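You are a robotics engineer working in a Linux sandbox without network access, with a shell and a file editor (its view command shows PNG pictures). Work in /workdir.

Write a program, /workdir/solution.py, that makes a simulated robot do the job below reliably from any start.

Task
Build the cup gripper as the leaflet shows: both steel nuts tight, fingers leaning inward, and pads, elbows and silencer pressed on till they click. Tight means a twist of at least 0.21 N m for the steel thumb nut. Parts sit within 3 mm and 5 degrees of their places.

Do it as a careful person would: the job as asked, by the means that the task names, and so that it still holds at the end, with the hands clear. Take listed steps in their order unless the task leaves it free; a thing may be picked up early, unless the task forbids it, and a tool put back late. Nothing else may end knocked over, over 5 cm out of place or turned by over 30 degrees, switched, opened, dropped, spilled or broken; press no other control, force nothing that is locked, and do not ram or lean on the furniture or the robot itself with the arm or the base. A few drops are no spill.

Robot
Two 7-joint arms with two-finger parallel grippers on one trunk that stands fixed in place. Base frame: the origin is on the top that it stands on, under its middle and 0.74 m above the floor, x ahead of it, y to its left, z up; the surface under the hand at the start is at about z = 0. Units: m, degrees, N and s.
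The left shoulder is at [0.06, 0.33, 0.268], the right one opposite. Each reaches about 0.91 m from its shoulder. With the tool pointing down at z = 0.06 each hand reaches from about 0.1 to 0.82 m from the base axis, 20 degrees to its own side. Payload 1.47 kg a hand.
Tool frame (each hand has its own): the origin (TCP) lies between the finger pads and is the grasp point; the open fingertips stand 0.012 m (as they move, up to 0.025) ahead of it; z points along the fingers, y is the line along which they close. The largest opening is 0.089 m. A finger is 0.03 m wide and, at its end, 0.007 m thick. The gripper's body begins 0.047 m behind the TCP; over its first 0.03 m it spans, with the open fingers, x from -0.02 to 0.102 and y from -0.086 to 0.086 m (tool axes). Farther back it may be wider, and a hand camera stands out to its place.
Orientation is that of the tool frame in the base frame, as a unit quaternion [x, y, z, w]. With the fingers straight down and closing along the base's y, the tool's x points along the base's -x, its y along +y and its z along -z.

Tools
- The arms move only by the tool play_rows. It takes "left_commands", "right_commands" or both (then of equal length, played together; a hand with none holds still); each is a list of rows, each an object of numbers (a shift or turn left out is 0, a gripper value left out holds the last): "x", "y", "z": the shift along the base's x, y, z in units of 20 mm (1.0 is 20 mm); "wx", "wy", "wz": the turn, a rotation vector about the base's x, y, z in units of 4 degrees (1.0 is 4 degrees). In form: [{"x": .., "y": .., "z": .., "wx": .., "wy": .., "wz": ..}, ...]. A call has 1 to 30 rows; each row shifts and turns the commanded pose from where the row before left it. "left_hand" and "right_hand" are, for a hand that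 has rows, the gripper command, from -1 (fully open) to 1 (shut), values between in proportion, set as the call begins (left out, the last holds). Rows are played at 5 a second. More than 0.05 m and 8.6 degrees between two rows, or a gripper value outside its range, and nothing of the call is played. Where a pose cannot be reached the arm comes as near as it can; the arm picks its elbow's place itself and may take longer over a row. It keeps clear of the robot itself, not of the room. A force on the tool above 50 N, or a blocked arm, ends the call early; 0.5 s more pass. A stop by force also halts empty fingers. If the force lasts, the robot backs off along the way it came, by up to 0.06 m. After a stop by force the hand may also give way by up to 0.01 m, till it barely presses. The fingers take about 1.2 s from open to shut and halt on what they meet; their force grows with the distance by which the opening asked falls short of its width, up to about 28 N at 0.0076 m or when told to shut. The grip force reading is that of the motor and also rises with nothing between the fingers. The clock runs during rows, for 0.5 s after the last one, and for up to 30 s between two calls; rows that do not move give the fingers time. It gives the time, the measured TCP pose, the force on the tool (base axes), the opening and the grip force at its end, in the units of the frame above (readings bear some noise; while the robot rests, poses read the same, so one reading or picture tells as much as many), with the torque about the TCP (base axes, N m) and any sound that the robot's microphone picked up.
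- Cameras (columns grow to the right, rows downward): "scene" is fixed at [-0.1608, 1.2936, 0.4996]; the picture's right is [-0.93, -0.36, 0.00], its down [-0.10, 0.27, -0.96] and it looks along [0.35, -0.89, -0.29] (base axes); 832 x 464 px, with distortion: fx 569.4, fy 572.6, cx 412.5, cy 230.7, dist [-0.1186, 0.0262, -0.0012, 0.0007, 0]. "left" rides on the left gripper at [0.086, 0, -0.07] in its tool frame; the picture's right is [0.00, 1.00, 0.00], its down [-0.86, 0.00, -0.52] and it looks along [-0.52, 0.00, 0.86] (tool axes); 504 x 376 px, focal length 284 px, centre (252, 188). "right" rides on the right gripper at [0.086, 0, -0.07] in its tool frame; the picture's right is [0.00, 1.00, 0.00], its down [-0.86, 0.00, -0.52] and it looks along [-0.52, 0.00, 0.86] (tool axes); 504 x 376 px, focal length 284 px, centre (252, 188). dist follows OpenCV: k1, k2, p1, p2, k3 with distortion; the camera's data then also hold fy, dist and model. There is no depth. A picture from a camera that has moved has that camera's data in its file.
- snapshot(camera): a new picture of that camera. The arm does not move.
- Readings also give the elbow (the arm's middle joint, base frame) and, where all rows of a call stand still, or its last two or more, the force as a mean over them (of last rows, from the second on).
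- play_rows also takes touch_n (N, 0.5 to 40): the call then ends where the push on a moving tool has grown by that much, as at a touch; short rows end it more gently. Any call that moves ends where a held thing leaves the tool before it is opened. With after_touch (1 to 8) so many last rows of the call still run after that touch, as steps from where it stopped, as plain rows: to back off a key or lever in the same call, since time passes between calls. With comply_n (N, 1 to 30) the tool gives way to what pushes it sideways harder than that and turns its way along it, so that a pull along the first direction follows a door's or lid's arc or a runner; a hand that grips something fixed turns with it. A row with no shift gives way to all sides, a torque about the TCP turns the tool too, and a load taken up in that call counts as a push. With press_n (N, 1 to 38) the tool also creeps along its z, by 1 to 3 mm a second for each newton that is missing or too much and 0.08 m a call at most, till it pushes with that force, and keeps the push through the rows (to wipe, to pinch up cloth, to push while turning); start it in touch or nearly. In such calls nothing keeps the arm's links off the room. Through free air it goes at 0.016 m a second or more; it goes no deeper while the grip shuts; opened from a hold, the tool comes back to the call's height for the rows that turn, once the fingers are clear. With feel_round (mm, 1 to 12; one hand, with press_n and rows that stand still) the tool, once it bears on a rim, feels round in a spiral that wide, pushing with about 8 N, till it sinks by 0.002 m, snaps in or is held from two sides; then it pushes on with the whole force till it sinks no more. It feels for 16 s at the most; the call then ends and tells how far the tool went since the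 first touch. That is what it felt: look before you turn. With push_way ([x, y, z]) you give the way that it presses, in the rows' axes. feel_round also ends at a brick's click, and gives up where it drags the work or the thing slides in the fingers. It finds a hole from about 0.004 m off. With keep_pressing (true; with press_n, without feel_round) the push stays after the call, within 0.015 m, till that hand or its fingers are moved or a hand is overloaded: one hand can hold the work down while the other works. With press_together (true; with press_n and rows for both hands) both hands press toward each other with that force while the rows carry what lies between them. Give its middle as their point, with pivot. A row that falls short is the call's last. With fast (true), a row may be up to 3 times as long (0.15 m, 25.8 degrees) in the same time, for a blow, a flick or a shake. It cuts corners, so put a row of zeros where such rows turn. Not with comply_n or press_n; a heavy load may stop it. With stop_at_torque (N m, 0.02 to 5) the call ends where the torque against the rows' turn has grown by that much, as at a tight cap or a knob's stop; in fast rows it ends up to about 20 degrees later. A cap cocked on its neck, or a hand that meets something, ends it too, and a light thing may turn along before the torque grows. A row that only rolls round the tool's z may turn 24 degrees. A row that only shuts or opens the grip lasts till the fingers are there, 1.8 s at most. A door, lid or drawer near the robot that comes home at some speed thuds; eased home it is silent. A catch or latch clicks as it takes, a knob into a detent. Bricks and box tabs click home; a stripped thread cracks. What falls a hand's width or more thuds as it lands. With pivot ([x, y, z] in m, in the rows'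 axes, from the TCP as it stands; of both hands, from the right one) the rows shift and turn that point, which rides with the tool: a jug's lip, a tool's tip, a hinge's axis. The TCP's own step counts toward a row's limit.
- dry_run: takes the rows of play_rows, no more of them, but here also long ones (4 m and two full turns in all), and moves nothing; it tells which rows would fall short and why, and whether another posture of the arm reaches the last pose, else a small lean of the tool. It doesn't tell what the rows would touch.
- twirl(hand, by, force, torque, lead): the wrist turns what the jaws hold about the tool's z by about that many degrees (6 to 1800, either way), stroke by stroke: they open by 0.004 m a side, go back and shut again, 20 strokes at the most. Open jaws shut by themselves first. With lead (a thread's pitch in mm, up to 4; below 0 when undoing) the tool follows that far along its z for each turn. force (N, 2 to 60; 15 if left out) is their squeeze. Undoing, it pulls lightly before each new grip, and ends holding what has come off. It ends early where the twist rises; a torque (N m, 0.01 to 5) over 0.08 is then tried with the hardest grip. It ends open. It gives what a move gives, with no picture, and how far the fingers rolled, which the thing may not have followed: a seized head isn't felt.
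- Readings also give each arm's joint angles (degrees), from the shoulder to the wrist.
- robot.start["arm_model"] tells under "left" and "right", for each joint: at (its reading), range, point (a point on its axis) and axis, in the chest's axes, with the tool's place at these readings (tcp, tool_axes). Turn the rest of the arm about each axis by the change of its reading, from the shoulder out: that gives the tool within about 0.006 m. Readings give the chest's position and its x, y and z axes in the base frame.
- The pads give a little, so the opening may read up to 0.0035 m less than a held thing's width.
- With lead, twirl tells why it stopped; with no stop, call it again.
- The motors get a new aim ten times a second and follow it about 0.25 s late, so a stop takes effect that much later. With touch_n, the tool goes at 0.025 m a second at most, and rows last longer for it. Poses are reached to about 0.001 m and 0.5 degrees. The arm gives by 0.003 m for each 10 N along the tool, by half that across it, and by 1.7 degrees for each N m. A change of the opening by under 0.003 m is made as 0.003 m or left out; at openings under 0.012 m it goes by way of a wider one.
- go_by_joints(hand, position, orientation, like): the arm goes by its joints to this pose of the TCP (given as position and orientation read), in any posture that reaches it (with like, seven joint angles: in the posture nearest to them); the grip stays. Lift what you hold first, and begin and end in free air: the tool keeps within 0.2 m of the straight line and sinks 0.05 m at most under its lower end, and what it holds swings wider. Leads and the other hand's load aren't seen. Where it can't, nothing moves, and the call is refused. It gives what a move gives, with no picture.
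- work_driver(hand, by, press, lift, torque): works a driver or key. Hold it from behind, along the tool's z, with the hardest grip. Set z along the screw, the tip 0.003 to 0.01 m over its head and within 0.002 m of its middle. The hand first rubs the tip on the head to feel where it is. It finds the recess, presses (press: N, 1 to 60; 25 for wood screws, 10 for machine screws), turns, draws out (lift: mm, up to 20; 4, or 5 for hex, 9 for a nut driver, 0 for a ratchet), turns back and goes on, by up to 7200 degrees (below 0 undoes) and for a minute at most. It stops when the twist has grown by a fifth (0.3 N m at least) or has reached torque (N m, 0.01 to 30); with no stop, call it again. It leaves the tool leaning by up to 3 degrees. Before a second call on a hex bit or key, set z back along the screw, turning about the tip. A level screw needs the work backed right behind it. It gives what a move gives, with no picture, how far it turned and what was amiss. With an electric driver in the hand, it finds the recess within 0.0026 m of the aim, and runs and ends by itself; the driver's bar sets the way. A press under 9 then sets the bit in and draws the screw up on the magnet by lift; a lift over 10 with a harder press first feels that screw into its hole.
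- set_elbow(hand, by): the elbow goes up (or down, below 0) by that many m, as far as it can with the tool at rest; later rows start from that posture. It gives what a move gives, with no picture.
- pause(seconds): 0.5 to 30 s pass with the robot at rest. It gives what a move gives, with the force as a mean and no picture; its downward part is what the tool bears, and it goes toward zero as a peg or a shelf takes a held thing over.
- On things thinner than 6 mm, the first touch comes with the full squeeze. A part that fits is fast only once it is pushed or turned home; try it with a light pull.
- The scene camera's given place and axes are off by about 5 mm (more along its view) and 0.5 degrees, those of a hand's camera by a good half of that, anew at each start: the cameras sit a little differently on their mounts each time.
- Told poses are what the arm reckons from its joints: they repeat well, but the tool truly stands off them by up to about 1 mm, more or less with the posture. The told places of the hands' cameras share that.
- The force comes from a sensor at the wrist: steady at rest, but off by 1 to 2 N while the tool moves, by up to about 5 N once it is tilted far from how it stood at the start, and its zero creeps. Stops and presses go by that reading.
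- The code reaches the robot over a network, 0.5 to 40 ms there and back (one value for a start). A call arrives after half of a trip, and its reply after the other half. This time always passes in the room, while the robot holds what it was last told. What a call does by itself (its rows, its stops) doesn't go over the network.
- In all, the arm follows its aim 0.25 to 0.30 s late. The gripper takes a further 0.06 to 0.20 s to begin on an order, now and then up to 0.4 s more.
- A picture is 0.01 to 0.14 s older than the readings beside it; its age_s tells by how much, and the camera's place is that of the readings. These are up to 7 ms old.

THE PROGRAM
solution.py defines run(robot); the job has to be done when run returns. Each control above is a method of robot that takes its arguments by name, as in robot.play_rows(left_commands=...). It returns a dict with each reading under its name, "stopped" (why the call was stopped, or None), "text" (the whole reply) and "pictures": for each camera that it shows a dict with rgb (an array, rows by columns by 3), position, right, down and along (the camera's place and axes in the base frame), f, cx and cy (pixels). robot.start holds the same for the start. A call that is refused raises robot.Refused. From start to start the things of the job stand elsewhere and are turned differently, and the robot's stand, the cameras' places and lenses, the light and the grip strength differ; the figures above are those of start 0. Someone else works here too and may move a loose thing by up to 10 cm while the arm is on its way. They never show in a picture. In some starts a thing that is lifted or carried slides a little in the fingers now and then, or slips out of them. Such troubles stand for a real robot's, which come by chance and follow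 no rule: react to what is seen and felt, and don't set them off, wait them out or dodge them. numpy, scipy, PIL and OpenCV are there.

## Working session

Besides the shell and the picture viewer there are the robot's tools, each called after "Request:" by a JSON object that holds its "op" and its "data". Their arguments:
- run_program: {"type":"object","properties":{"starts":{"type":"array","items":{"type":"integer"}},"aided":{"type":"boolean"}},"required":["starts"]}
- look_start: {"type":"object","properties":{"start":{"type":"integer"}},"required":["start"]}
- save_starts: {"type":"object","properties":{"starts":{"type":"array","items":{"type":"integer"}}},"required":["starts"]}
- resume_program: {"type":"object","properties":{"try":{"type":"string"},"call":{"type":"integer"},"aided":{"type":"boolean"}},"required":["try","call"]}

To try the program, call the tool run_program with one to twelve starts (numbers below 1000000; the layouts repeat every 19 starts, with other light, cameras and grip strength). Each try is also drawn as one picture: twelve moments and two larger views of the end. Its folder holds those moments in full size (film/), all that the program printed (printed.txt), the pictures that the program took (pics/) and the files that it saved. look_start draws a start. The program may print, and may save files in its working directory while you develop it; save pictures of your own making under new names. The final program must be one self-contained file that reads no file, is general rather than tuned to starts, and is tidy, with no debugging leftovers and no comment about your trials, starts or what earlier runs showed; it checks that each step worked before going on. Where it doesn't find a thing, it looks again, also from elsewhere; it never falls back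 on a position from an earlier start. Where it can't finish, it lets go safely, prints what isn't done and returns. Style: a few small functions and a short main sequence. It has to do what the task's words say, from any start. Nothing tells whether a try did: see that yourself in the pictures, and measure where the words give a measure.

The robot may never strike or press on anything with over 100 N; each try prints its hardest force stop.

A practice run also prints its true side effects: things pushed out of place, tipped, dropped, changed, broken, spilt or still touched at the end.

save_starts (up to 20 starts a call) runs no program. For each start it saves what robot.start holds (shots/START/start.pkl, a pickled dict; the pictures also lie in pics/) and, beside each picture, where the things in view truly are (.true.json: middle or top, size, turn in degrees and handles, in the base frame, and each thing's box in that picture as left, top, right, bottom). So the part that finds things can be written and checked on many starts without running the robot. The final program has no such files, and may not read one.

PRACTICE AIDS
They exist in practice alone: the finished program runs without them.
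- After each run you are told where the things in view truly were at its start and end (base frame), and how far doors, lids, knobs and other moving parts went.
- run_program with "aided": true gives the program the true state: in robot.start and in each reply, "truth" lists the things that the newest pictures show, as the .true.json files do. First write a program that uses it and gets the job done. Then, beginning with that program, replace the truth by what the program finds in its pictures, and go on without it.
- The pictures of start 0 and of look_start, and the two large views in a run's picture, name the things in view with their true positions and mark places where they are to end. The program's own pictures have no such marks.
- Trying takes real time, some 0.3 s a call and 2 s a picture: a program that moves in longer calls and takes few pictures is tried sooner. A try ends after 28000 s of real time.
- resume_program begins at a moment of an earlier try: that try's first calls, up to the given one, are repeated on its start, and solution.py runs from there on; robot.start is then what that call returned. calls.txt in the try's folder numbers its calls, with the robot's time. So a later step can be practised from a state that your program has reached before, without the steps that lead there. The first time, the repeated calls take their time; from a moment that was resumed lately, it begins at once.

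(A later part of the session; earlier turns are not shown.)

```bash
cd /workdir && cat build.sh && wc -l src/*.py && cat src/a_geometry.py src/b_parts.py
```

```text
#!/bin/sh
# ./build.sh dev [extra] -> with instrumentation
cd /workdir; cat src/*.py > solution.py; [ "$1" = dev ] && cat dev/debug.py >> solution.py; [ -n "$2" ] && cat dev/$2.py >> solution.py; python -m py_compile solution.py; wc -l solution.py
  178 src/a_geometry.py
  172 src/b_parts.py
  378 src/c_vision.py
  170 src/d_motion.py
  145 src/e_bench.py
  174 src/f_plan.py
  265 src/g_job.py
 1482 total
"""Builds the cup gripper with two arms, guided by the hand cameras and the wrist force."""
import itertools
import re
from contextlib import suppress
from copy import copy
from dataclasses import dataclass
from functools import cache, cached_property

import cv2
import numpy as np
from scipy.ndimage import maximum_filter1d
from scipy.spatial import ConvexHull
from scipy.spatial.transform import Rotation

MM = 0.001
X, Y, Z = np.eye(3)


class Trouble(Exception):
    """A step did not work out."""


# ---------------------------------------------------------------- geometry

def unit(v):
    return v / (np.linalg.norm(v, axis=-1, keepdims=True) + 1e-12)


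def frame(position=(0, 0, 0), turn=(0, 0, 0)):
    """A 4x4 pose from a position and a rotation vector in degrees."""
    pose = np.eye(4)
    pose[:3, :3] = cv2.Rodrigues(np.radians(np.array(turn, float)))[0]
    pose[:3, 3] = position
    return pose


def spin(degrees, axis=Z):
    return frame(turn=degrees * np.asarray(axis))


def shifted(pose, shift):
    return frame(shift) @ pose


def apply(pose, points):
    return np.asarray(points) @ pose[:3, :3].T + pose[:3, 3]


def turn_between(a, b):
    """The rotation vector (degrees, base axes) that takes pose a to pose b."""
    return Rotation.from_matrix(b[:3, :3] @ a[:3, :3].T).as_rotvec(degrees=True)


def close(a, b):
    """Whether two poses stand over the same spot, turned much alike."""
    return np.linalg.norm(a - b) < 0.4 and np.linalg.norm((a - b)[:2, 3]) < 0.03


def heading(v):
    return np.degrees(np.arctan2(v[1], v[0]))


def wrap(degrees):
    return (degrees + 180) % 360 - 180


inv = np.linalg.inv
DOWN = spin(180, Y)


def spokes_round(axis, count):
    angle = 2 * np.pi * np.arange(count)[:, None] / count
    first = unit(np.cross(Y, axis))
    return np.cos(angle) * first + np.sin(angle) * np.cross(axis, first)


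class Shape:
    """A union of convex solids with the edges that show in pictures; drawn in mm, kept in m."""

    def __init__(self, step=2.0):
        self.step = step
        self.hulls = []
        self.solids = []                  # half spaces, one array per solid
        self.edges = np.zeros((0, 6))     # point, tangent
        self.rings = np.zeros((0, 8))     # centre, axis, radius, slope of round faces

    def solid(self, points):
        self.hulls.append(ConvexHull(np.asarray(points, float) * MM))
        self.solids.append(np.unique(self.hulls[-1].equations.round(7), axis=0))
        return self

    def shares(self, length):
        count = max(1, round(length / self.step))
        return (np.arange(count)[:, None] + 0.5) / count

    def line(self, *points):
        for a, b in itertools.pairwise(np.array(points, float)):
            along = a + self.shares(np.linalg.norm(b - a)) * (b - a)
            self.edges = np.r_[self.edges, np.c_[along * MM, np.tile(unit(b - a), (len(along), 1))]]
        return self

    def rectangle(self, xs, ys, z):
        return self.line(*[(xs[i], ys[j], z) for i, j in ((0, 0), (1, 0), (1, 1), (0, 1), (0, 0))])

    def prism(self, outline, ys):
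        """An outline in x and z, drawn out along y."""
        near, far = ([(x, y, z) for x, z in outline] for y in ys)
        for a, b in zip(near, far):
            self.line(a, b)
        return self.line(*near, near[0]).line(*far, far[0]).solid(near + far)

    def box(self, xs, ys, zs):
        return self.prism([(xs[0], zs[0]), (xs[1], zs[0]), (xs[1], zs[1]), (xs[0], zs[1])], ys)

    def circle(self, centre, radius, axis=Z):
        spokes = spokes_round(axis, max(8, round(2 * np.pi * radius / self.step)))
        self.edges = np.r_[self.edges, np.c_[(centre + radius * spokes) * MM, np.cross(axis, spokes)]]
        return self

    def turned(self, profile, rims=(), foot=(0, 0, 0), axis=Z):
        """A round body from (radius, height) pairs; rims lists those that are sharp edges."""
        for (r0, h0), (r1, h1) in itertools.pairwise(profile):
            if h1 > h0:
                self.solid(np.concatenate([foot + h * axis + r * spokes_round(axis, 16)
                                           for r, h in ((r0, h0), (r1, h1))]))
                for t in self.shares(np.hypot(r1 - r0, h1 - h0))[:, 0]:
                    centre, radius = foot + (h0 + t * (h1 - h0)) * axis, r0 + t * (r1 - r0)
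                    self.rings = np.r_[self.rings, [[*centre * MM, *axis, radius * MM, (r1 - r0) / (h1 - h0)]]]
        for radius, height in (profile[i] for i in rims):
            self.circle(foot + height * axis, radius, axis)
        return self

    @cached_property
    def corners(self):
        return np.concatenate([hull.points for hull in self.hulls])

    @cached_property
    def middle(self):
        return (self.corners.min(0) + self.corners.max(0)) / 2

    @cached_property
    def radius(self):
        return np.linalg.norm(self.corners - self.middle, axis=1).max()

    @cached_property
    def cloud(self):
        """Points all over the surface, about 6 mm apart."""
        found = []
        for a, b, c in np.concatenate([hull.points[hull.simplices] for hull in self.hulls]):
            count = int(np.linalg.norm([a - b, b - c, c - a], axis=1).max() / (6 * MM)) + 1
            i, j = np.array(np.tril_indices(count + 1))[..., None] / count
            found.append(a + i * (b - a) + j * (c - b))
        found = np.concatenate([self.corners, *found])
        return found[np.unique((found / (5 * MM)).round(), axis=0, return_index=True)[1]]

    def contour(self, eye):
        """Points and tangents of the edges and outlines that can be seen from eye."""
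        centre, axis, radius, slope = np.split(self.rings, [3, 6, 7], axis=1)
        height = ((eye - centre) * axis).sum(1, keepdims=True)
        side = eye - centre - height * axis
        cos = (radius + slope * height) / (np.linalg.norm(side, axis=1, keepdims=True) + 1e-9)
        found = [self.edges]
        for sin in np.sqrt(np.maximum(1 - cos ** 2, 0)) * np.array([1, -1])[:, None, None]:
            spoke = cos * unit(side) + sin * np.cross(axis, unit(side))
            found.append(np.c_[centre + radius * spoke, unit(axis + slope * spoke)][abs(cos[:, 0]) < 0.97])
        found = np.concatenate(found)
        found = found[self.entry(eye, found[:, :3], -0.25 * MM) == 1]
        return found[:, :3], found[:, 3:]

    def entry(self, starts, ends, grow=0.0):
        """The share of each line from start to end that lies before the shape; 1 where it is not met."""
        first = np.ones(len(ends))
        for planes in self.solids:
            rate = (ends - starts) @ planes[:, :3].T + 1e-12
            cut = (grow - starts @ planes[:, :3].T - planes[:, 3]) / rate
            enter, leave = np.where(rate < 0, cut, 0).max(1), np.where(rate > 0, cut, 1).min(1)
            first = np.where(enter < np.minimum(leave, first), enter, first)
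        return first


# ---------------------------------------------------------------- the parts and the robot's hand

def both(half):
    return -half, half


def housing_shape():
    shape = Shape(4).box(both(28), both(113), (0, 35)).box((-66, -28), both(68), (0, 15))
    shape.rectangle(both(15.1), both(73.4), 35)
    for y in (-100, 100):
        shape.turned([(4.2, 46), (4.2, 62), (3.2, 63)], [2], (0, y, 0))
    for y, radius in ((-48, 2.8), (0, 4.2), (48, 2.8)):
        shape.turned([(radius, 15), (radius, 25), (radius - 1, 26.5)], [0, 2], (-50, y, 0))
    return shape


def cover_shape():
    shape = Shape(4).box(both(28), both(113), (0.9, 11))
    for z, side in itertools.product((0.9, 11), (-1, 1)):
        shape.rectangle(both(11.4), (side * 25.2, side * 62.9), z).circle((0, side * 100, z), 4)
    return shape.circle((0, 0, 11), 6).circle((0, 0, 0.9), 6)


def jaw_shape():
    shape = Shape().prism([(-27.5, 0), (25.8, 0), (35.5, 11), (-27.5, 11)], both(15))
    shape.box(both(14.7), both(10.6), (11, 29))
    for x in (-9, 9):
        shape.turned([(2.8, 29), (2.8, 39.5), (1.8, 40.5)], [0, 2], (x, 0, 0))
    return shape


def finger_shape():
    outline = [(-15, 0), (15, 0), (15, 12), (18.1, 50), (18.1, 57.5), (2.3, 57.5), (2.3, 50), (-15, 12)]
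    shape = Shape()
    for y in both(10.9):
        shape.line(*[(x, y, z) for x, z in outline + outline[:1]])
    for x, z in (outline[i] for i in (0, 1, 4, 5, 7)):
        shape.line((x, -10.9, z), (x, 10.9, z))
    for slab in ((0, 1, 2, 7), (2, 3, 6, 7), (3, 4, 5, 6)):
        shape.solid([(outline[i][0], y, outline[i][1]) for i in slab for y in both(10.9)])
    return shape.turned([(3.8, 57.5), (3.8, 74.7), (2.8, 75.7)], [0, 2], (10.2, 0, 0))


def piston_shape():
    return Shape().turned([(14.5, 0), (14.5, 13), (12, 13), (5.5, 27), (5.5, 46), (4.5, 47)], [0, 1, 5])


def nut_shape():
    shape = Shape().turned([(10, 0), (10, 8), (14.7, 8), (14.7, 20.5)], [0, 2, 3])
    return shape.circle((0, 0, 20.5), 4.2).circle((0, 0, 0), 4.2)


def silencer_shape():
    return Shape().turned([(10, 0), (10, 29.5), (7, 36)], [0, 2]).circle((0, 0, 0), 4.8)


def pad_shape():
    return Shape().turned([(10.8, 0), (10.8, 24.5)], [0, 1]).circle((0, 0, 0), 4.8).circle((0, 0, 0), 3.7)


def elbow_shape():
    shape = Shape(1.5).turned([(7.7, 0), (7.7, 23.5), (6.6, 26.5), (4, 28.3)], [0, 2]).circle((0, 0, 0), 3.1)
    seam = [(np.sqrt(7.7 ** 2 - y ** 2), y, 19.9 + z) for _, y, z in 5 * spokes_round(X, 20)]
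    return shape.line(*seam, seam[0]).turned([(5, 6), (5, 15.7)], [1], (0, 0, 19.9), X)


def leaflet_shape():
    face = [(-96.3, -210, 4.7), (52.3, -210, 262), (52.3, 210, 262), (-96.3, 210, 4.7)]
    side = [(-96.3, 0), (-96.3, 4.7), (52.3, 262), (97, 0)]
    return Shape(12).line(*face, face[0]).solid([(x, y, z) for x, z in side for y in both(210)])


def stand_shape():
    """The robot's own feet: the camera mast on its bracket, and the two arms up to their shoulders."""
    shape = Shape(50).turned([(48, 0), (48, 90)]).box((-110, 73), both(29), (85, 110)).box((-150, 18), both(18), (110, 700))
    for y in both(330):
        shape.turned([(64, 0), (64, 12), (50, 12), (50, 170), (65, 180), (65, 330)], foot=(60, y, 0))
        shape.box((-60, 60), (y - 25, y + 25), (0, 70))
    return shape


@dataclass
class Grip:
    across: np.ndarray     # the line along which the fingers close
    point: tuple           # where they meet, in mm
    depth: float           # how far the fingertips reach past that point, in mm
    width: float           # in mm


@dataclass(eq=False)
class Kind:
    name: str
    shape: Shape
    count: int
    colour: tuple          # brightness, redness and greenness beside the bench's
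    sweep: int             # the range of turns about its z that has to be searched; 0 if it is round
    downs: tuple = (-Z,)   # its directions that point down as it is laid out
    tumbles: tuple = ()    # those that may point down after a fall
    grips: tuple = ()      # the best first

    def likeness(self, colours):
        """From 0 to 1, how well the colours agree with its own."""
        tolerance = np.array([0.6, 0.15 + 0.3 * abs(self.colour[1]), 0.15])
        return np.exp(-(((colours - np.array(self.colour)) / tolerance) ** 2).sum(-1))

    def rest(self, down):
        """The pose at rest on the bench, with its middle over the origin."""
        turn = Rotation.align_vectors([-Z], [unit(np.array(down, float))])[0]
        pose = frame(turn=turn.as_rotvec(degrees=True))
        x, y, _ = apply(pose, self.shape.middle)
        return shifted(pose, (-x, -y, -apply(pose, self.shape.corners)[:, 2].min()))

    def alike(self, pose):
        """The poses that cannot be told from this one, turned about the vertical."""
        return [pose @ spin(yaw) for yaw in range(0, 360, self.sweep or 15)] if abs(pose[2, 2]) > 0.95 else [pose]


STEEL = (-0.1, -0.08, -0.02)
STAND = Kind('stand', stand_shape(), 1, STEEL, 360)
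HOUSING = Kind('housing', housing_shape(), 1, (-1.05, -0.18, -0.05), 360)
LEAFLET = Kind('leaflet', leaflet_shape(), 2, (0.2, -0.09, -0.03), 30)
COVER = Kind('cover', cover_shape(), 1, (-0.55, -0.36, 0.36), 180, grips=[Grip(X, (0, 0, 6), 3.5, 56)])
PISTON = Kind('piston', piston_shape(), 1, (-0.8, 1.35, 0.41), 0, tumbles=((1, 0, 0.27),), grips=[Grip(Y, (0, 0, 41), 8, 12)])
JAW = Kind('jaw', jaw_shape(), 2, STEEL, 360, tumbles=((0, 1, 0.24), (0, -1, 0.24), (-1, 0, 0.54), (1, 0, 0.83)),
           grips=[Grip(Y, (0, 0, 22), 7, 22), Grip(X, (0, 0, 35), 20, 30), Grip(Y, (0, 0, 16), 12, 30)])
NUT = Kind('nut', nut_shape(), 2, STEEL, 0, tumbles=(Z, X, (1, 0, -0.59)),
           grips=[Grip(Y, (0, 0, 23), 13, 30), Grip(Y, (2, 0, 13), 6, 30)])
SILENCER = Kind('silencer', silencer_shape(), 1, (0.25, -0.06, -0.01), 0, downs=(X,), tumbles=(-Z, Z),
                grips=[Grip(Y, (0, 0, 22), 8, 20), Grip(Y, (8, 0, 14), 10, 20)])
ELBOW = Kind('elbow', elbow_shape(), 2, (-0.33, -1.1, -0.03), 360, downs=((0.19, 1, 0), (0.19, -1, 0)),
             tumbles=(-Z, Z, -X), grips=[Grip(Y, (0, 0, 22), 14, 16), Grip(X, (4, 0, 19.5), 11.5, 25),
                                         Grip(Z, (0, 0, 14), 8, 28), Grip(Y, (10, 0, 17), 9, 16)])
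FINGER = Kind('finger', finger_shape(), 2, STEEL, 360, tumbles=(Y, -Y, (1, 0, -0.06), (-1, 0, 0.34)),
              grips=[Grip(Y, (6, 0, 46), 8, 22), Grip(X, (9.7, 0, 54), 4, 17), Grip(X, (0, 0, 4), 8, 30)])
PAD = Kind('pad', pad_shape(), 2, (-0.5, 1.42, 0.1), 0, tumbles=(X, Z),
           grips=[Grip(Y, (0, 0, 24), 16, 22), Grip(Y, (7, 0, 12), 10, 22)])


def fingertip(opening):
    """How far the fingertips stand ahead of the TCP; the fingers swing on links."""
    return np.sqrt(0.055 ** 2 - (opening / 2 - 0.009) ** 2) - 0.030


def finger_outline(gap):
    """The lines where the open fingers stand out against the bench, in the tool frame."""
    tip, shape = fingertip(gap * MM) / MM, Shape(0.7)
    for side in (-1, 1):
        for line in (((15, 7.7, -13), (15, 7.7, -2.5)), ((15, 2.7, -1.4), (15, 6.8, -1.4)), ((9, 13.1, -12), (9, 13.1, -30)),
                     ((-12, 0, -1.8), (12, 0, -1.8)), ((-14, 0, -4), (-14, 0, -30))):
            shape.line(*[(x, side * (gap / 2 + y), tip + z) for x, y, z in line])
    return shape.solid(np.r_[np.eye(3), -np.eye(3)])


@cache
def hand_shape(gap):
    """The hand with its fingers gap mm apart, its camera and the wrist, in the tool frame."""
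    tip, shape = fingertip(gap * MM) / MM, Shape(50)
    for side in (-1, 1):
        for half, outline in ((15, [(0, 0), (7.5, 0), (7.5, -38), (0, -38)]),
                              (9, [(2, -9), (13, -9), (13, -40), (2, -40)]),
                              (13, [(3, -38), (15, -38), (46, -62 - gap / 6), (40 - gap / 2, -110), (8 - gap / 2, -80)])):
            shape.solid([(x, side * (gap / 2 + y), tip + z) for x in both(half) for y, z in outline])
    shape.prism([(-20, -44), (33, -44), (38, -90), (38, -150), (-38, -150), (-38, -90)], both(52))
    shape.box((-57, -30), both(18), (-115, -80))
    shape.prism([(70, -80), (102, -60), (114, -80), (82, -102)], both(24))
    shape.prism([(30, -150), (30, -125), (82, -85), (95, -95)], both(15))
    return shape.turned([(42, -200), (42, -150)])


WRIST = Shape().turned([(35, -305), (62, -275), (62, -220), (35, -190)]).cloud[::5]
```

```bash
cd /workdir && cat src/c_vision.py src/d_motion.py
```

```text
# ---------------------------------------------------------------- seeing

BINS = 8


@dataclass(eq=False)
class Thing:
    kind: Kind
    pose: np.ndarray
    score: float = 0.0
    stops: tuple = ()      # where it has been set down on its way
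    drawn: tuple = None    # its heights over the bench, kept while it stays

    @property
    def middle(self):
        return apply(self.pose, self.kind.shape.middle)


def of_kind(things, kind):
    return [thing for thing in things if thing.kind is kind]


def sample(image, pixels, how=cv2.INTER_LINEAR):
    """Interpolated values of an image at an n by m by 2 array of pixels."""
    return cv2.remap(image, np.asarray(pixels, 'float32'), None, how)


def disc(radius):
    return cv2.getStructuringElement(cv2.MORPH_ELLIPSE, (2 * radius + 1,) * 2)


class View:
    """A picture of a hand camera, prepared for matching outlines."""

    def __init__(self, arm, picture):
        self.arm, self.tool, self.gap = arm, arm.pose, round(arm.opening / MM)
        self.focal, self.centre = picture['f'], np.array([picture['cx'], picture['cy']]) - 0.5
        self.rgb = cv2.GaussianBlur(picture['rgb'].astype('float32') / 255, (0, 0), 0.7)
        self.size, self.spreads = np.array(self.rgb.shape[1::-1]), {}

    @property
    def camera(self):
        return self.tool @ self.arm.mount

    def pixels(self, local):
        return local[..., :2] / np.maximum(local[..., 2:], 0.01) * self.focal + self.centre

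    def project(self, points):
        return self.pixels(apply(inv(self.camera), points))

    def scale(self, point):
        return self.focal / max(np.linalg.norm(point - self.camera[:3, 3]), 0.05)

    def at(self, image, points):
        """The image's values where the points show; at its border for points beyond."""
        u, v = np.moveaxis(np.clip(self.project(points) + 0.5, 0, self.size - 1).astype(int), -1, 0)
        return image[v, u]

    def shows(self, points):
        return self.at(self.free, points) > 0

    @cached_property
    def free(self):
        """1 where the picture is neither covered by the hand nor near its border."""
        free = np.zeros(self.rgb.shape[:2], 'uint8')
        free[3:-3, 3:-3] = 1
        for hull in hand_shape(self.gap).hulls[:7]:
            self.fill(free, apply(self.tool, hull.points), 0)
        return cv2.erode(free, disc(3))

    def fill(self, mask, corners, value):
        if (apply(inv(self.camera), corners)[:, 2] > 0).any():
            cv2.fillConvexPoly(mask, cv2.convexHull(self.project(corners).round().astype('int32')), value)

    def covered(self, things):
        """Which pixels show one of the things, or lie close beside one."""
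        mask = np.zeros_like(self.free)
        for thing in things:
            for hull in thing.kind.shape.hulls:
                self.fill(mask, apply(thing.pose, hull.points), 1)
        return cv2.dilate(mask, disc(9)) > 0

    @cached_property
    def colour(self):
        """Log brightness, redness and greenness of each pixel beside those of the bench."""
        colour = np.log(self.rgb + 0.02) @ np.array([[1 / 3, 1 / 3, 1 / 3], [1, 0, -1], [-0.5, 1, -0.5]]).T
        samples, bench = colour[::4, ::4][self.free[::4, ::4] > 0], np.array([-0.6, 0.2, 0.02])
        for scale in (3, 2, 1, 1):
            weight = np.exp(-(((samples - bench) / (0.3, 0.05, 0.03) / scale) ** 2).sum(1)) + 1e-12
            bench = weight @ samples / weight.sum()
        return (colour - bench).astype('float32')

    @cached_property
    def slopes(self):
        mix = np.array([[1, 1, 1], [4.5, 0, -4.5], [-2.25, 4.5, -2.25]], 'float32') / 3
        channels = np.sqrt(self.rgb * 0.65 / np.quantile(self.rgb[::4, ::4], 0.8).item()) @ mix.T
        return [cv2.Sobel(channels, cv2.CV_32F, *order) / 8 for order in ((1, 0), (0, 1))]

    def outline(self, thing, others=()):
        """The thing's contour where the others do not hide it: points, their pixels and normals there."""
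        points, tangents = thing.kind.shape.contour(apply(inv(thing.pose), self.camera[:3, 3]))
        seen = ~hidden(self.camera[:3, 3], apply(thing.pose, points), set(others) - {thing})
        points, tangents = points[seen], tangents[seen]
        points, ahead = apply(thing.pose, points), apply(thing.pose, points + 0.1 * MM * tangents)
        pixels = self.project(points)
        along = (self.project(ahead) - pixels) / (0.1 * MM) * thing.kind.shape.step * MM
        return points, pixels, along[:, ::-1] * (-1, 1)

    def edge_offsets(self, pixels, normals, reach):
        """How far along each normal the picture has an edge, and how far to trust it."""
        steps = np.arange(-reach - 1, reach + 1.1, 0.5)
        gx, gy = (sample(slope, pixels[:, None] + steps[:, None] * normals[:, None], cv2.INTER_CUBIC)
                  for slope in self.slopes)
        nx, ny = normals.T[..., None, None]
        across, along = np.linalg.norm(gx * nx + gy * ny, axis=2), np.linalg.norm(gx * ny - gy * nx, axis=2)
        before, here, after = across[:, :-2], across[:, 1:-1], across[:, 2:]
        peak = (here > before) & (here >= after) & (here > 1.5 * along[:, 1:-1])
        best = np.arange(len(pixels)), (peak * here ** 0.3 * np.exp(-(steps[1:-1] / reach) ** 2)).argmax(1)
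        before, here, after, peak = before[best], here[best], after[best], peak[best]
        offset = peak * (steps[1:-1][best[1]] + (before - after) / (4 * (before - 2 * here + after) - 1e-9))
        return offset, peak * here ** 2 / (here ** 2 + 0.007 ** 2) / (1 + (2 * offset / reach) ** 2) ** 2

    def match(self, thing, shifts, step, others=()):
        """The length of the thing's outline that the picture bears out, for each of its shifts."""
        points, _, normals = self.outline(thing, others)
        local = apply(inv(self.camera), points)
        scale = self.scale(thing.middle)
        pixels = self.pixels((local[:, None] + shifts @ self.camera[:3, :3]).astype('float32'))
        u, v = (np.clip(pixels[..., i] + 0.5, 0, self.size[i] - 1).astype('int32') for i in (0, 1))
        bins = (np.arctan2(normals[:, 1], normals[:, 0]) / np.pi * BINS).round().astype('int32') % BINS
        found = self.evidence(int(np.clip(0.5 * step * scale, 1, 8)))[bins[:, None], v, u]
        return np.linalg.norm(normals, axis=1) / scale @ found

    @cached_property
    def ridges(self):
        """For each direction, how clearly an edge runs through each pixel, from 0 to 1."""
        gx, gy = self.slopes
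        cos, sin = (gx * gx - gy * gy).sum(2), (2 * gx * gy).sum(2)
        strength = np.hypot(cos, sin) ** 0.5
        strength = np.maximum(strength - cv2.GaussianBlur(strength, (0, 0), 2.0), 0) ** 2
        clear, angle = strength / (strength + 0.005 ** 2) * self.free, np.arctan2(sin, cos) / 2
        return [(clear * np.cos(angle - k * np.pi / BINS) ** 16).astype('float32') for k in range(BINS)]

    def evidence(self, spread):
        """The ridges, spread by some pixels, less what any outline would find nearby."""
        if spread not in self.spreads:
            wide = np.array([cv2.dilate(ridge, disc(spread)) for ridge in self.ridges])
            self.spreads[spread] = (wide - cv2.blur(wide.mean(0), (41, 41)) - 0.15) * self.free
        return self.spreads[spread]


def moved(pose, twist, pivot):
    """The pose after a small shift (mm) and turn (degrees) about the pivot, both in the base axes."""
    return frame(pivot + twist[:3] * MM, twist[3:]) @ shifted(pose, -pivot)


ON_BENCH = (10, 10, 0.7, 0.2, 0.2, 10)     # how far a pose may be off: mm along and degrees about x, y, z
ARM_PLAY = (0.3, 0.3, 0.3, 0.05, 0.05, 0.05)


def refine(slack, views, reaches=(4, 3, 2, 2, 1.5), others=()):
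    """Fits outlines to edges. slack maps each thing to move, and each arm whose camera mount is to be
    corrected, to how far it may be off. Each thing's score becomes the share of its outline found."""
    things = [key for key in slack if isinstance(key, Thing)]
    slack = {**slack, **{view: ARM_PLAY for view in views}}
    slots = {key: np.arange(6 * i, 6 * i + 6) for i, key in enumerate(slack)}
    prior, total = np.concatenate(list(slack.values())) ** -2.0, np.zeros(6 * len(slack))
    told = [view.tool for view in views]
    for reach in reaches:
        matrix, vector = np.diag(prior), -prior * total
        for thing in things:
            found = seen = 1e-9
            for view in views:
                points, pixels, normals = view.outline(thing, [*things, *others])
                keep = view.shows(points)
                if not keep.any():
                    continue
                points, length, normals = points[keep], np.linalg.norm(normals[keep], axis=1), unit(normals[keep])
                offset, trust = view.edge_offsets(pixels[keep], normals, reach)
                found, seen = found + length @ trust, seen + length.sum()
                pull = np.stack([((view.project(points + 0.01 * MM * axis) - pixels[keep]) * normals).sum(1) * 100
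                                 for axis in (X, Y, Z)], axis=1)
                rate = lambda pivot: np.c_[pull, np.radians(np.cross((points - pivot) / MM, pull))]
                rates = {thing: rate(thing.middle), view: -rate(view.tool[:3, 3])}
                if view.arm in slack:
                    rates[view.arm] = rates[view] @ np.kron(np.eye(2), view.tool[:3, :3])
                slot, rates = np.concatenate([slots[key] for key in rates]), np.hstack(list(rates.values()))
                weighted = rates.T * trust * np.minimum(length, 6) / (4 * reach)
                matrix[np.ix_(slot, slot)] += weighted @ rates
                vector[slot] += weighted @ offset
            thing.score = found / seen
        change = np.linalg.solve(matrix, vector)
        total += change
        for key, slot in slots.items():
            if isinstance(key, Thing):
                key.pose = moved(key.pose, change[slot], key.middle)
            elif isinstance(key, View):
                key.tool = moved(key.tool, change[slot], key.tool[:3, 3])
            else:
                key.mount = moved(key.mount, change[slot], np.zeros(3))
    for view, tool in zip(views, told):
        view.tool = tool


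def hidden(eye, points, things):
    """Which points lie behind one of the things."""
    behind, rays = np.zeros(len(points), bool), unit(points - eye)
    for thing in things:
        if len(rays) and np.linalg.norm(np.cross(rays, thing.middle - eye), axis=1).min() < thing.kind.shape.radius:
            back = inv(thing.pose)
            behind |= thing.kind.shape.entry(apply(back, eye), apply(back, points), -0.4 * MM) < 1
    return behind


def lattice(*spans, step):
    return np.stack(np.meshgrid(*(np.arange(-span, span + step / 2, step) for span in spans)), -1).reshape(-1, 3)


def aim_at_fingers(views):
    """Shifts the camera mount of the views' arm so that its own fingers show where they are."""
    view = copy(views[0])
    view.rgb, view.free = np.median([each.rgb for each in views], axis=0), np.ones_like(view.rgb[..., 0])
    fingers = Thing(Kind('fingers', finger_outline(view.gap), 1, STEEL, 360), view.tool)
    shifts = lattice(0.01, 0.01, 0.01, step=MM)
    fingers.pose = shifted(fingers.pose, shifts[view.match(fingers, shifts, MM).argmax()])
    refine({fingers: (5, 5, 5, 0.01, 0.01, 0.01)}, [view])
    view.arm.mount = inv(fingers.pose) @ view.camera
    views[0].spreads = {}
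    return fingers.score


def search(kind, downs, spot, span, views):
    """The best fit of a thing of that kind at rest on the bench within span of the spot."""
    step = np.clip(kind.shape.radius / 24, 2.5 * MM, 10 * MM)
    turn, shifts, tries = np.degrees(1.5 * step / kind.shape.radius), lattice(span, span, 0, step=step), []
    for down in downs:
        sweep = kind.sweep or (360 if any(down[:2]) else 1)
        for yaw in np.arange(-sweep / 2, sweep / 2, turn):
            thing = Thing(kind, frame((*spot[:2], 0), yaw * Z) @ kind.rest(down))
            matches = sum(view.match(thing, shifts, step) for view in views)
            tries.append(Thing(kind, shifted(thing.pose, shifts[matches.argmax()]), matches.max()))
    finalists = []
    for thing in sorted(tries, key=lambda thing: -thing.score):
        if len(finalists) < 4 and all(np.linalg.norm(turn_between(thing.pose, other.pose)) > 2.5 * turn
                                      for other in finalists):
            finalists.append(thing)
    for thing in finalists:
        scale = max(view.scale(thing.middle) for view in views)
        refine({thing: ON_BENCH}, views, np.geomspace(max(1.5 * step * scale, 3), 1.5, 5))
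    return max(finalists, key=lambda thing: support(thing, views))


def support(thing, views):
    """The length of the thing's outline that the pictures bear out, less what chance would give."""
    return sum(view.match(thing, np.zeros((1, 3)), 0)[0] for view in views)


def credit(thing, views, shade=0):
    """How well the pictures bear the thing out in outline and colour: 0.25 or more where it is there."""
    shape = thing.kind.shape
    points = apply(thing.pose, 0.7 * shape.cloud + 0.3 * shape.middle)
    colours = np.concatenate([view.at(view.colour, points)[view.shows(points)] for view in views])
    if len(colours) < len(points) / 2:
        return 0
    colours[:, 0] = np.minimum(colours[:, 0] + shade, thing.kind.colour[0])     # glare may make it any brighter
    return thing.score * min(1, 2 * np.quantile(thing.kind.likeness(colours), 0.7))


def best_views(views, spot, count=5):
    """Those of the views that show the spot from nearest."""
    around = spot + lattice(0.02, 0.02, 0, step=0.02)
    showing = [view for view in views if view.shows(around).mean() > 0.6]
    return sorted(showing, key=lambda view: -view.scale(spot))[:count]


def blur(image, sigma):
    return cv2.GaussianBlur(image.astype('float32'), (0, 0), sigma)


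# ---------------------------------------------------------------- the bench from above

CELL = 2 * MM
CELLS = np.moveaxis(np.mgrid[-100:426, -500:500, :1], 0, -1)[:, :, 0] * CELL
COARSE = CELLS[::2, ::2]


def cell_of(points):
    index = ((points[..., :2] - CELLS[0, 0, :2]) / CELL + 0.5).astype(int)
    return np.clip(index[..., 0], 0, CELLS.shape[0] - 1), np.clip(index[..., 1], 0, CELLS.shape[1] - 1)


def heights(things):
    """How high the things stand over each cell."""
    tops = np.zeros(CELLS.shape[:2], 'float32')
    for thing in things:
        if thing.drawn is None or not np.array_equal(thing.drawn[0], thing.pose):
            i, j = cell_of(apply(thing.pose, thing.kind.shape.corners))
            patch = np.s_[i.min():i.max() + 1, j.min():j.max() + 1]
            floor, back = CELLS[patch].reshape(-1, 3), inv(thing.pose)
            top = 1 - thing.kind.shape.entry(apply(back, floor + Z), apply(back, floor))
            thing.drawn = thing.pose, patch, top.reshape(tops[patch].shape)
        _, patch, top = thing.drawn
        tops[patch] = np.maximum(tops[patch], top)
    return tops


def agreed(views, images, points, share):
    """For each point, the value that this share of the pictures showing it stay under; 0 if under two do."""
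    stack = np.array([np.where(view.shows(points), view.at(image, points), np.inf) for view, image in zip(views, images)])
    count = np.isfinite(stack).sum(0)
    rank = ((count - 0.5) * share).astype(int)
    return np.where(count >= 2, np.take_along_axis(np.sort(stack, axis=0), rank[None], 0)[0], 0)


class Plan:
    """What a set of pictures shows on the bench: where it is not bare, and in which colours."""

    def __init__(self, views):
        self.views, self.edges = views, [blur(np.max(view.ridges, 0), 4) for view in views]
        self.busy = np.minimum(agreed(views, self.edges, COARSE + 0.012 * Z, 0.3) / 0.1, 1) ** 2
        self.colour = np.dstack([agreed(views, [view.colour[..., i] for view in views], COARSE + 0.012 * Z, 0.5)
                                 for i in range(3)])

    def unexplained(self, known, margin):
        return self.busy * (cv2.dilate(heights(known), disc(round(margin / CELL)))[::2, ::2] == 0)

    def spots(self, kind, known):
        """Where a thing of that kind may be, the likeliest first: in a patch of its size and colour near the housing."""
        alike, size = self.unexplained(known, 0.012) * kind.likeness(self.colour), kind.shape.radius / (2 * CELL)
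        if kind.shape.radius > 0.1:
            level = blur(kind.likeness(self.colour) * cv2.dilate(self.unexplained(known, 0.012), disc(8)), size / 3)
        else:
            _, labels, stats, _ = cv2.connectedComponentsWithStats((alike > 0.15).astype('uint8'))
            area = cv2.dilate(np.where(labels, stats[labels, cv2.CC_STAT_AREA], 0).astype('float32'), disc(4))
            level = blur(alike, 3) / (1 + (area / (12 * size ** 2)) ** 2)
        for housing in of_kind(known, HOUSING):
            level *= np.exp(-(np.linalg.norm(COARSE - housing.middle, axis=2) / 0.55) ** 4)
        peaks = (level == cv2.dilate(level, disc(round(size / 2) + 4))) & (level > 0.03)
        return COARSE[peaks][np.argsort(-level[peaks])] + 0.012 * Z

    def clutter(self, known):
        """How high the things stand that are not known."""
        edges = [np.where(view.covered(known), np.inf, image) for view, image in zip(self.views, self.edges)]
        alive = (self.unexplained(known, 0.02) > 0.5) & (agreed(self.views, edges, COARSE + 0.012 * Z, 0.3) > 0.07)
        alive = cv2.morphologyEx(alive.astype('uint8'), cv2.MORPH_OPEN, disc(2)) > 0
        tops = np.zeros(alive.shape, 'float32')
        for z in (0.03, 0.05, 0.075, 0.1, 0.13, 0.17, 0.28):
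            tops[alive] = z
            near = cv2.dilate(alive.astype('uint8'), disc(1)) > 0
            alive[near] = agreed(self.views, edges, COARSE[near] + z * Z, 0.2) > 0.07
        tops = cv2.morphologyEx(tops, cv2.MORPH_CLOSE, disc(5))
        return np.kron(tops, np.ones((2, 2), 'float32'))


def discover(kinds, plan, known, fallen):
    """Adds to the known things the missing ones of these kinds, which look much alike."""
    for spot in plan.spots(kinds[0], known)[:2 * sum(kind.count for kind in kinds) + 3]:
        missing = [kind for kind in kinds if len(of_kind(known, kind)) < kind.count]
        views = best_views(plan.views, spot)
        if missing and len(views) > 1 and not cv2.dilate(heights(known), disc(4))[cell_of(spot)]:
            fits = [search(kind, kind.downs + kind.tumbles * fallen, spot, 0.04 if fallen else 0.0225, views) for kind in missing]
            best = max(fits, key=lambda thing: support(thing, views))
            if credit(best, views) > 0.28 and all(np.linalg.norm(best.middle - thing.middle) > 0.015 for thing in known):
                known.append(best)


def discover_leaflets(views):
    """The leaflets that stand along the back of the bench, facing the robot."""
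    fits, found = [], []
    for spot in np.array([0.6, 0, 0.1]) + np.outer((-0.45, 0, 0.45), Y):
        near = [view for view in views if view.scale(spot) > 450]
        fits += [search(LEAFLET, LEAFLET.downs, spot, 0.24, near)] if near else []
    for fit in sorted(fits, key=lambda fit: -fit.score):
        if credit(fit, views) > 0.6 and all(np.linalg.norm(fit.middle - other.middle) > 0.35 for other in found):
            found.append(fit)
    return found


# ---------------------------------------------------------------- moving

ROW_KEYS = ('x', 'y', 'z', 'wx', 'wy', 'wz')
FULL_GAP = 89
HOME_JOINTS = [-5, -29, -34, 121, -16, 85, 16]
COLUMNS = np.array([(0.06, 0.33), (0.06, -0.33), (0, 0)])              # the arms' bases and the mast
HAND_MARKS = np.array([(0, 0, -0.06), (0.05, 0, -0.08), (0, 0, -0.2), (0, 0, -0.3)])


def rows_along(poses, step, turn):
    """Rows of at most step m and turn degrees that lead through the poses."""
    rows = []
    for a, b in itertools.pairwise(poses):
        shift, rotation = b[:3, 3] - a[:3, 3], turn_between(a, b)
        count = int(max(np.linalg.norm(shift) / step, np.linalg.norm(rotation) / turn)) + 1
        rows += [dict(zip(ROW_KEYS, (np.r_[shift / 0.02, rotation / 4] / count).tolist()))] * count
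    return rows


class Arm:
    """One arm. Its ways are laid out in polar coordinates round its base: radius, azimuth, height,
    the wrist's twist (0 with the camera outward) and the tool's lean about the radius and across it."""

    def __init__(self, robot, side):
        self.robot, self.side, self.reply = robot, side, robot.start
        self.inward = -1 if side == 'left' else 1
        self.base = np.array([0.06, -0.33 * self.inward, 0])
        self.home = self.unpolar((0.36, -50 * self.inward, 0.34, 0, 0, 0))
        picture = robot.start['pictures'][side]
        axes = Rotation.from_matrix(np.c_[picture['right'], picture['down'], picture['along']])
        self.mount = inv(self.pose) @ frame(picture['position'], axes.as_rotvec(degrees=True))
        self.load = self.held = self.origin = None     # the thing in the fingers, its pose among them, where it lay
        self.clicked, self.goal = False, self.home

    @property
    def pose(self):
        turn = Rotation.from_quat(self.reply[self.side + '_orientation'])
        return frame(self.reply[self.side + '_position'], turn.as_rotvec(degrees=True))

    @property
    def opening(self):
        return self.reply[self.side + '_opening']

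    @property
    def force(self):
        return np.array(self.reply[self.side + '_wrist_force'])

    @property
    def askew(self):
        """Whether the elbow has drifted sideways, as it does bit by bit in straight moves."""
        _, pitch, roll, *_ = self.reply[self.side + '_joint angles']
        return pitch < -40 or abs(roll) > 42

    def wrist(self, pose):
        """Points on the wrist in the tool frame; that of a leaning hand hangs below the tool's axis, toward the base."""
        leans = pose[2, 2] > -0.97
        return WRIST + 0.076 * leans * unit(apply(inv(pose), self.base) * (1, 1, 0))

    def polar(self, pose):
        offset, pointing = pose[:3, 3] - self.base, pose[:3, 2]
        lean = unit(np.cross(-Z, pointing)) * np.degrees(np.arccos(np.clip(-pointing[2], -1, 1)))
        twist = wrap(heading(-(frame(turn=-lean) @ pose)[:3, 0]) - heading(offset) + 180)
        return np.array([np.hypot(*offset[:2]), heading(offset), offset[2], twist, *apply(spin(-heading(offset)), lean)[:2]])

    def unpolar(self, polar):
        radius, azimuth, z, twist, *lean = polar
        return frame(self.base, azimuth * Z) @ frame((radius, 0, z), (*lean, 0)) @ spin(twist - 180) @ DOWN

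    def sweep(self, stations):
        """Poses some 2 cm apart along a way through the stations."""
        poses = stations[:1]
        for a, b in itertools.pairwise(map(self.polar, stations)):
            count = int(abs((b - a) / (0.02, 3, 0.04, 8, 8, 8)).max()) + 1
            poses += [self.unpolar(a + (b - a) * k / count) for k in range(1, count + 1)]
        return poses

    def strain(self, pose):
        """How near the pose is to the ends of the arm's range, or to the robot itself; infinite beyond them."""
        radius, _, _, twist, _, inward_lean = self.polar(pose)
        shares = np.array([(np.linalg.norm((apply(pose, -0.28 * Z) - self.base)[:2]) - 0.44) / 0.262, twist / 172])
        nearest = np.linalg.norm(apply(pose, HAND_MARKS)[:, None, :2] - COLUMNS, axis=2).min()
        straight = -inward_lean - 100 * max(radius - 0.2, 0.1)     # a hand in line with the forearm swings the elbow out
        return 2 * (shares ** 6).sum() + 90 * max(0, 0.18 - nearest) + max(0, straight) if abs(shares).max() < 1 else np.inf

    def reaches(self, poses):
        """Whether the arm can follow the poses."""
        marks = [poses[round(i)] for i in np.linspace(0, len(poses) - 1, min(len(poses), 30))]
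        try:
            reply = self.robot.dry_run(**{self.side + '_commands': rows_along([self.pose, *marks], 1, 180)})
        except self.robot.Refused:
            return False
        return 'fall short' not in reply['text']

    def play(self, poses, step=0.04, still=1, **options):
        """Moves through the poses; returns why it stopped early, or None."""
        rows = rows_along([self.pose, *poses], step, 8) + [{}] * still
        for first in range(0, len(rows), 30):
            self.reply = self.robot.play_rows(**{self.side + '_commands': rows[first:first + 30]}, **options)
            self.clicked |= bool(re.search('heard:.*(snap|click)', self.reply['text']))
            if 'out of reach' in self.reply['text']:
                return f'the {self.side} arm fell short of its aim'
            if self.reply['stopped']:
                return self.reply['stopped']

    def go(self, *poses):
        """Moves through the poses in free air."""
        if stopped := self.play(poses):
            raise Trouble(stopped)

    def go_home_by_joints(self):
        """Goes home into a fresh posture, with the elbow up."""
        if self.pose[2, 3] < 0.3:
            self.play([shifted(self.pose, (0.3 - self.pose[2, 3]) * Z)])
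        turn = Rotation.from_matrix(self.home[:3, :3]).as_quat()
        self.reply = self.robot.go_by_joints(hand=self.side, position=self.home[:3, 3].tolist(),
                                             orientation=turn.tolist(), like=HOME_JOINTS)

    def sink(self, point, goal, heights, touch=4):
        """Lowers a point of the tool frame to these heights over the goal, each time taking out what it has
        strayed; True if it ends on a touch. It does not turn, as the wrist has play."""
        for height in heights:
            shift = goal + height * Z - apply(self.pose, point)
            if stopped := self.play([shifted(self.pose, shift)], step=0.004, touch_n=touch):
                if 'force' not in stopped:
                    raise Trouble(stopped)
                return True
        return False

    def set_gap(self, gap):
        """Brings the fingers gap mm apart; 0 grips."""
        self.play([], still=1 if gap == 0 else 2, **{self.side + '_hand': float(np.clip(1 - 2 * gap / 88.8, -1, 1))})
        for _ in range(4):
            before = self.opening
            self.play([])
            if abs(self.opening - before) < 0.4 * MM:
                break

    def look(self):
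        return View(self, self.robot.snapshot(camera=self.side)['pictures'][self.side])


class Ground:
    """The heights that a hand has to stay above, widened by three margins."""

    def __init__(self, things, clutter, fringe):
        sure = np.maximum(heights(things), clutter)
        self.tops = np.maximum(sure, fringe)
        self.layers = [cv2.dilate(tops, disc(cells)) for tops, cells in ((self.tops, 7), (self.tops, 4), (sure, 2))]

    def dip(self, tool, cloud, layer=0):
        """How deep points of the tool frame lie in the ground; those far from the fingertips count lower."""
        points = apply(tool, cloud)
        return (self.layers[layer][cell_of(points)] - points[:, 2] + 0.05 * np.maximum(-cloud[:, 2], 0)).max()

    def crowding(self, arm, tool, gap):
        """0 where the hand has ample room, more where it has little, infinite where it would touch."""
        cloud = np.r_[hand_shape(gap).cloud, arm.wrist(tool)]
        return next((cost for layer, cost in enumerate((0, 1, 3)) if self.dip(tool, cloud, layer) < -0.3 * MM), np.inf)

    def route(self, arm, start, goal, cloud):
        """Poses from start to goal that pass in front of the robot and 2.5 cm over all that is on the way."""
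        porches = [shifted(pose, max(0, 0.26 - pose[0, 3]) * X) for pose in (start, goal)]
        near = np.linalg.norm(start[:3, 3] - goal[:3, 3]) < 0.06 and np.linalg.norm(turn_between(start, goal)) < 30
        poses = arm.sweep([start, goal] if near else [start, *porches, goal])
        levels = maximum_filter1d([pose[2, 3] + self.dip(pose, np.r_[cloud, arm.wrist(pose)]) + 0.025 for pose in poses], 5)
        levels = np.maximum(levels, [pose[2, 3] for pose in poses])
        levels = np.minimum(np.maximum.accumulate(levels), np.maximum.accumulate(levels[::-1])[::-1])
        return [shifted(pose, (level - pose[2, 3]) * Z) for pose, level in zip(poses, levels)] + [goal]
```

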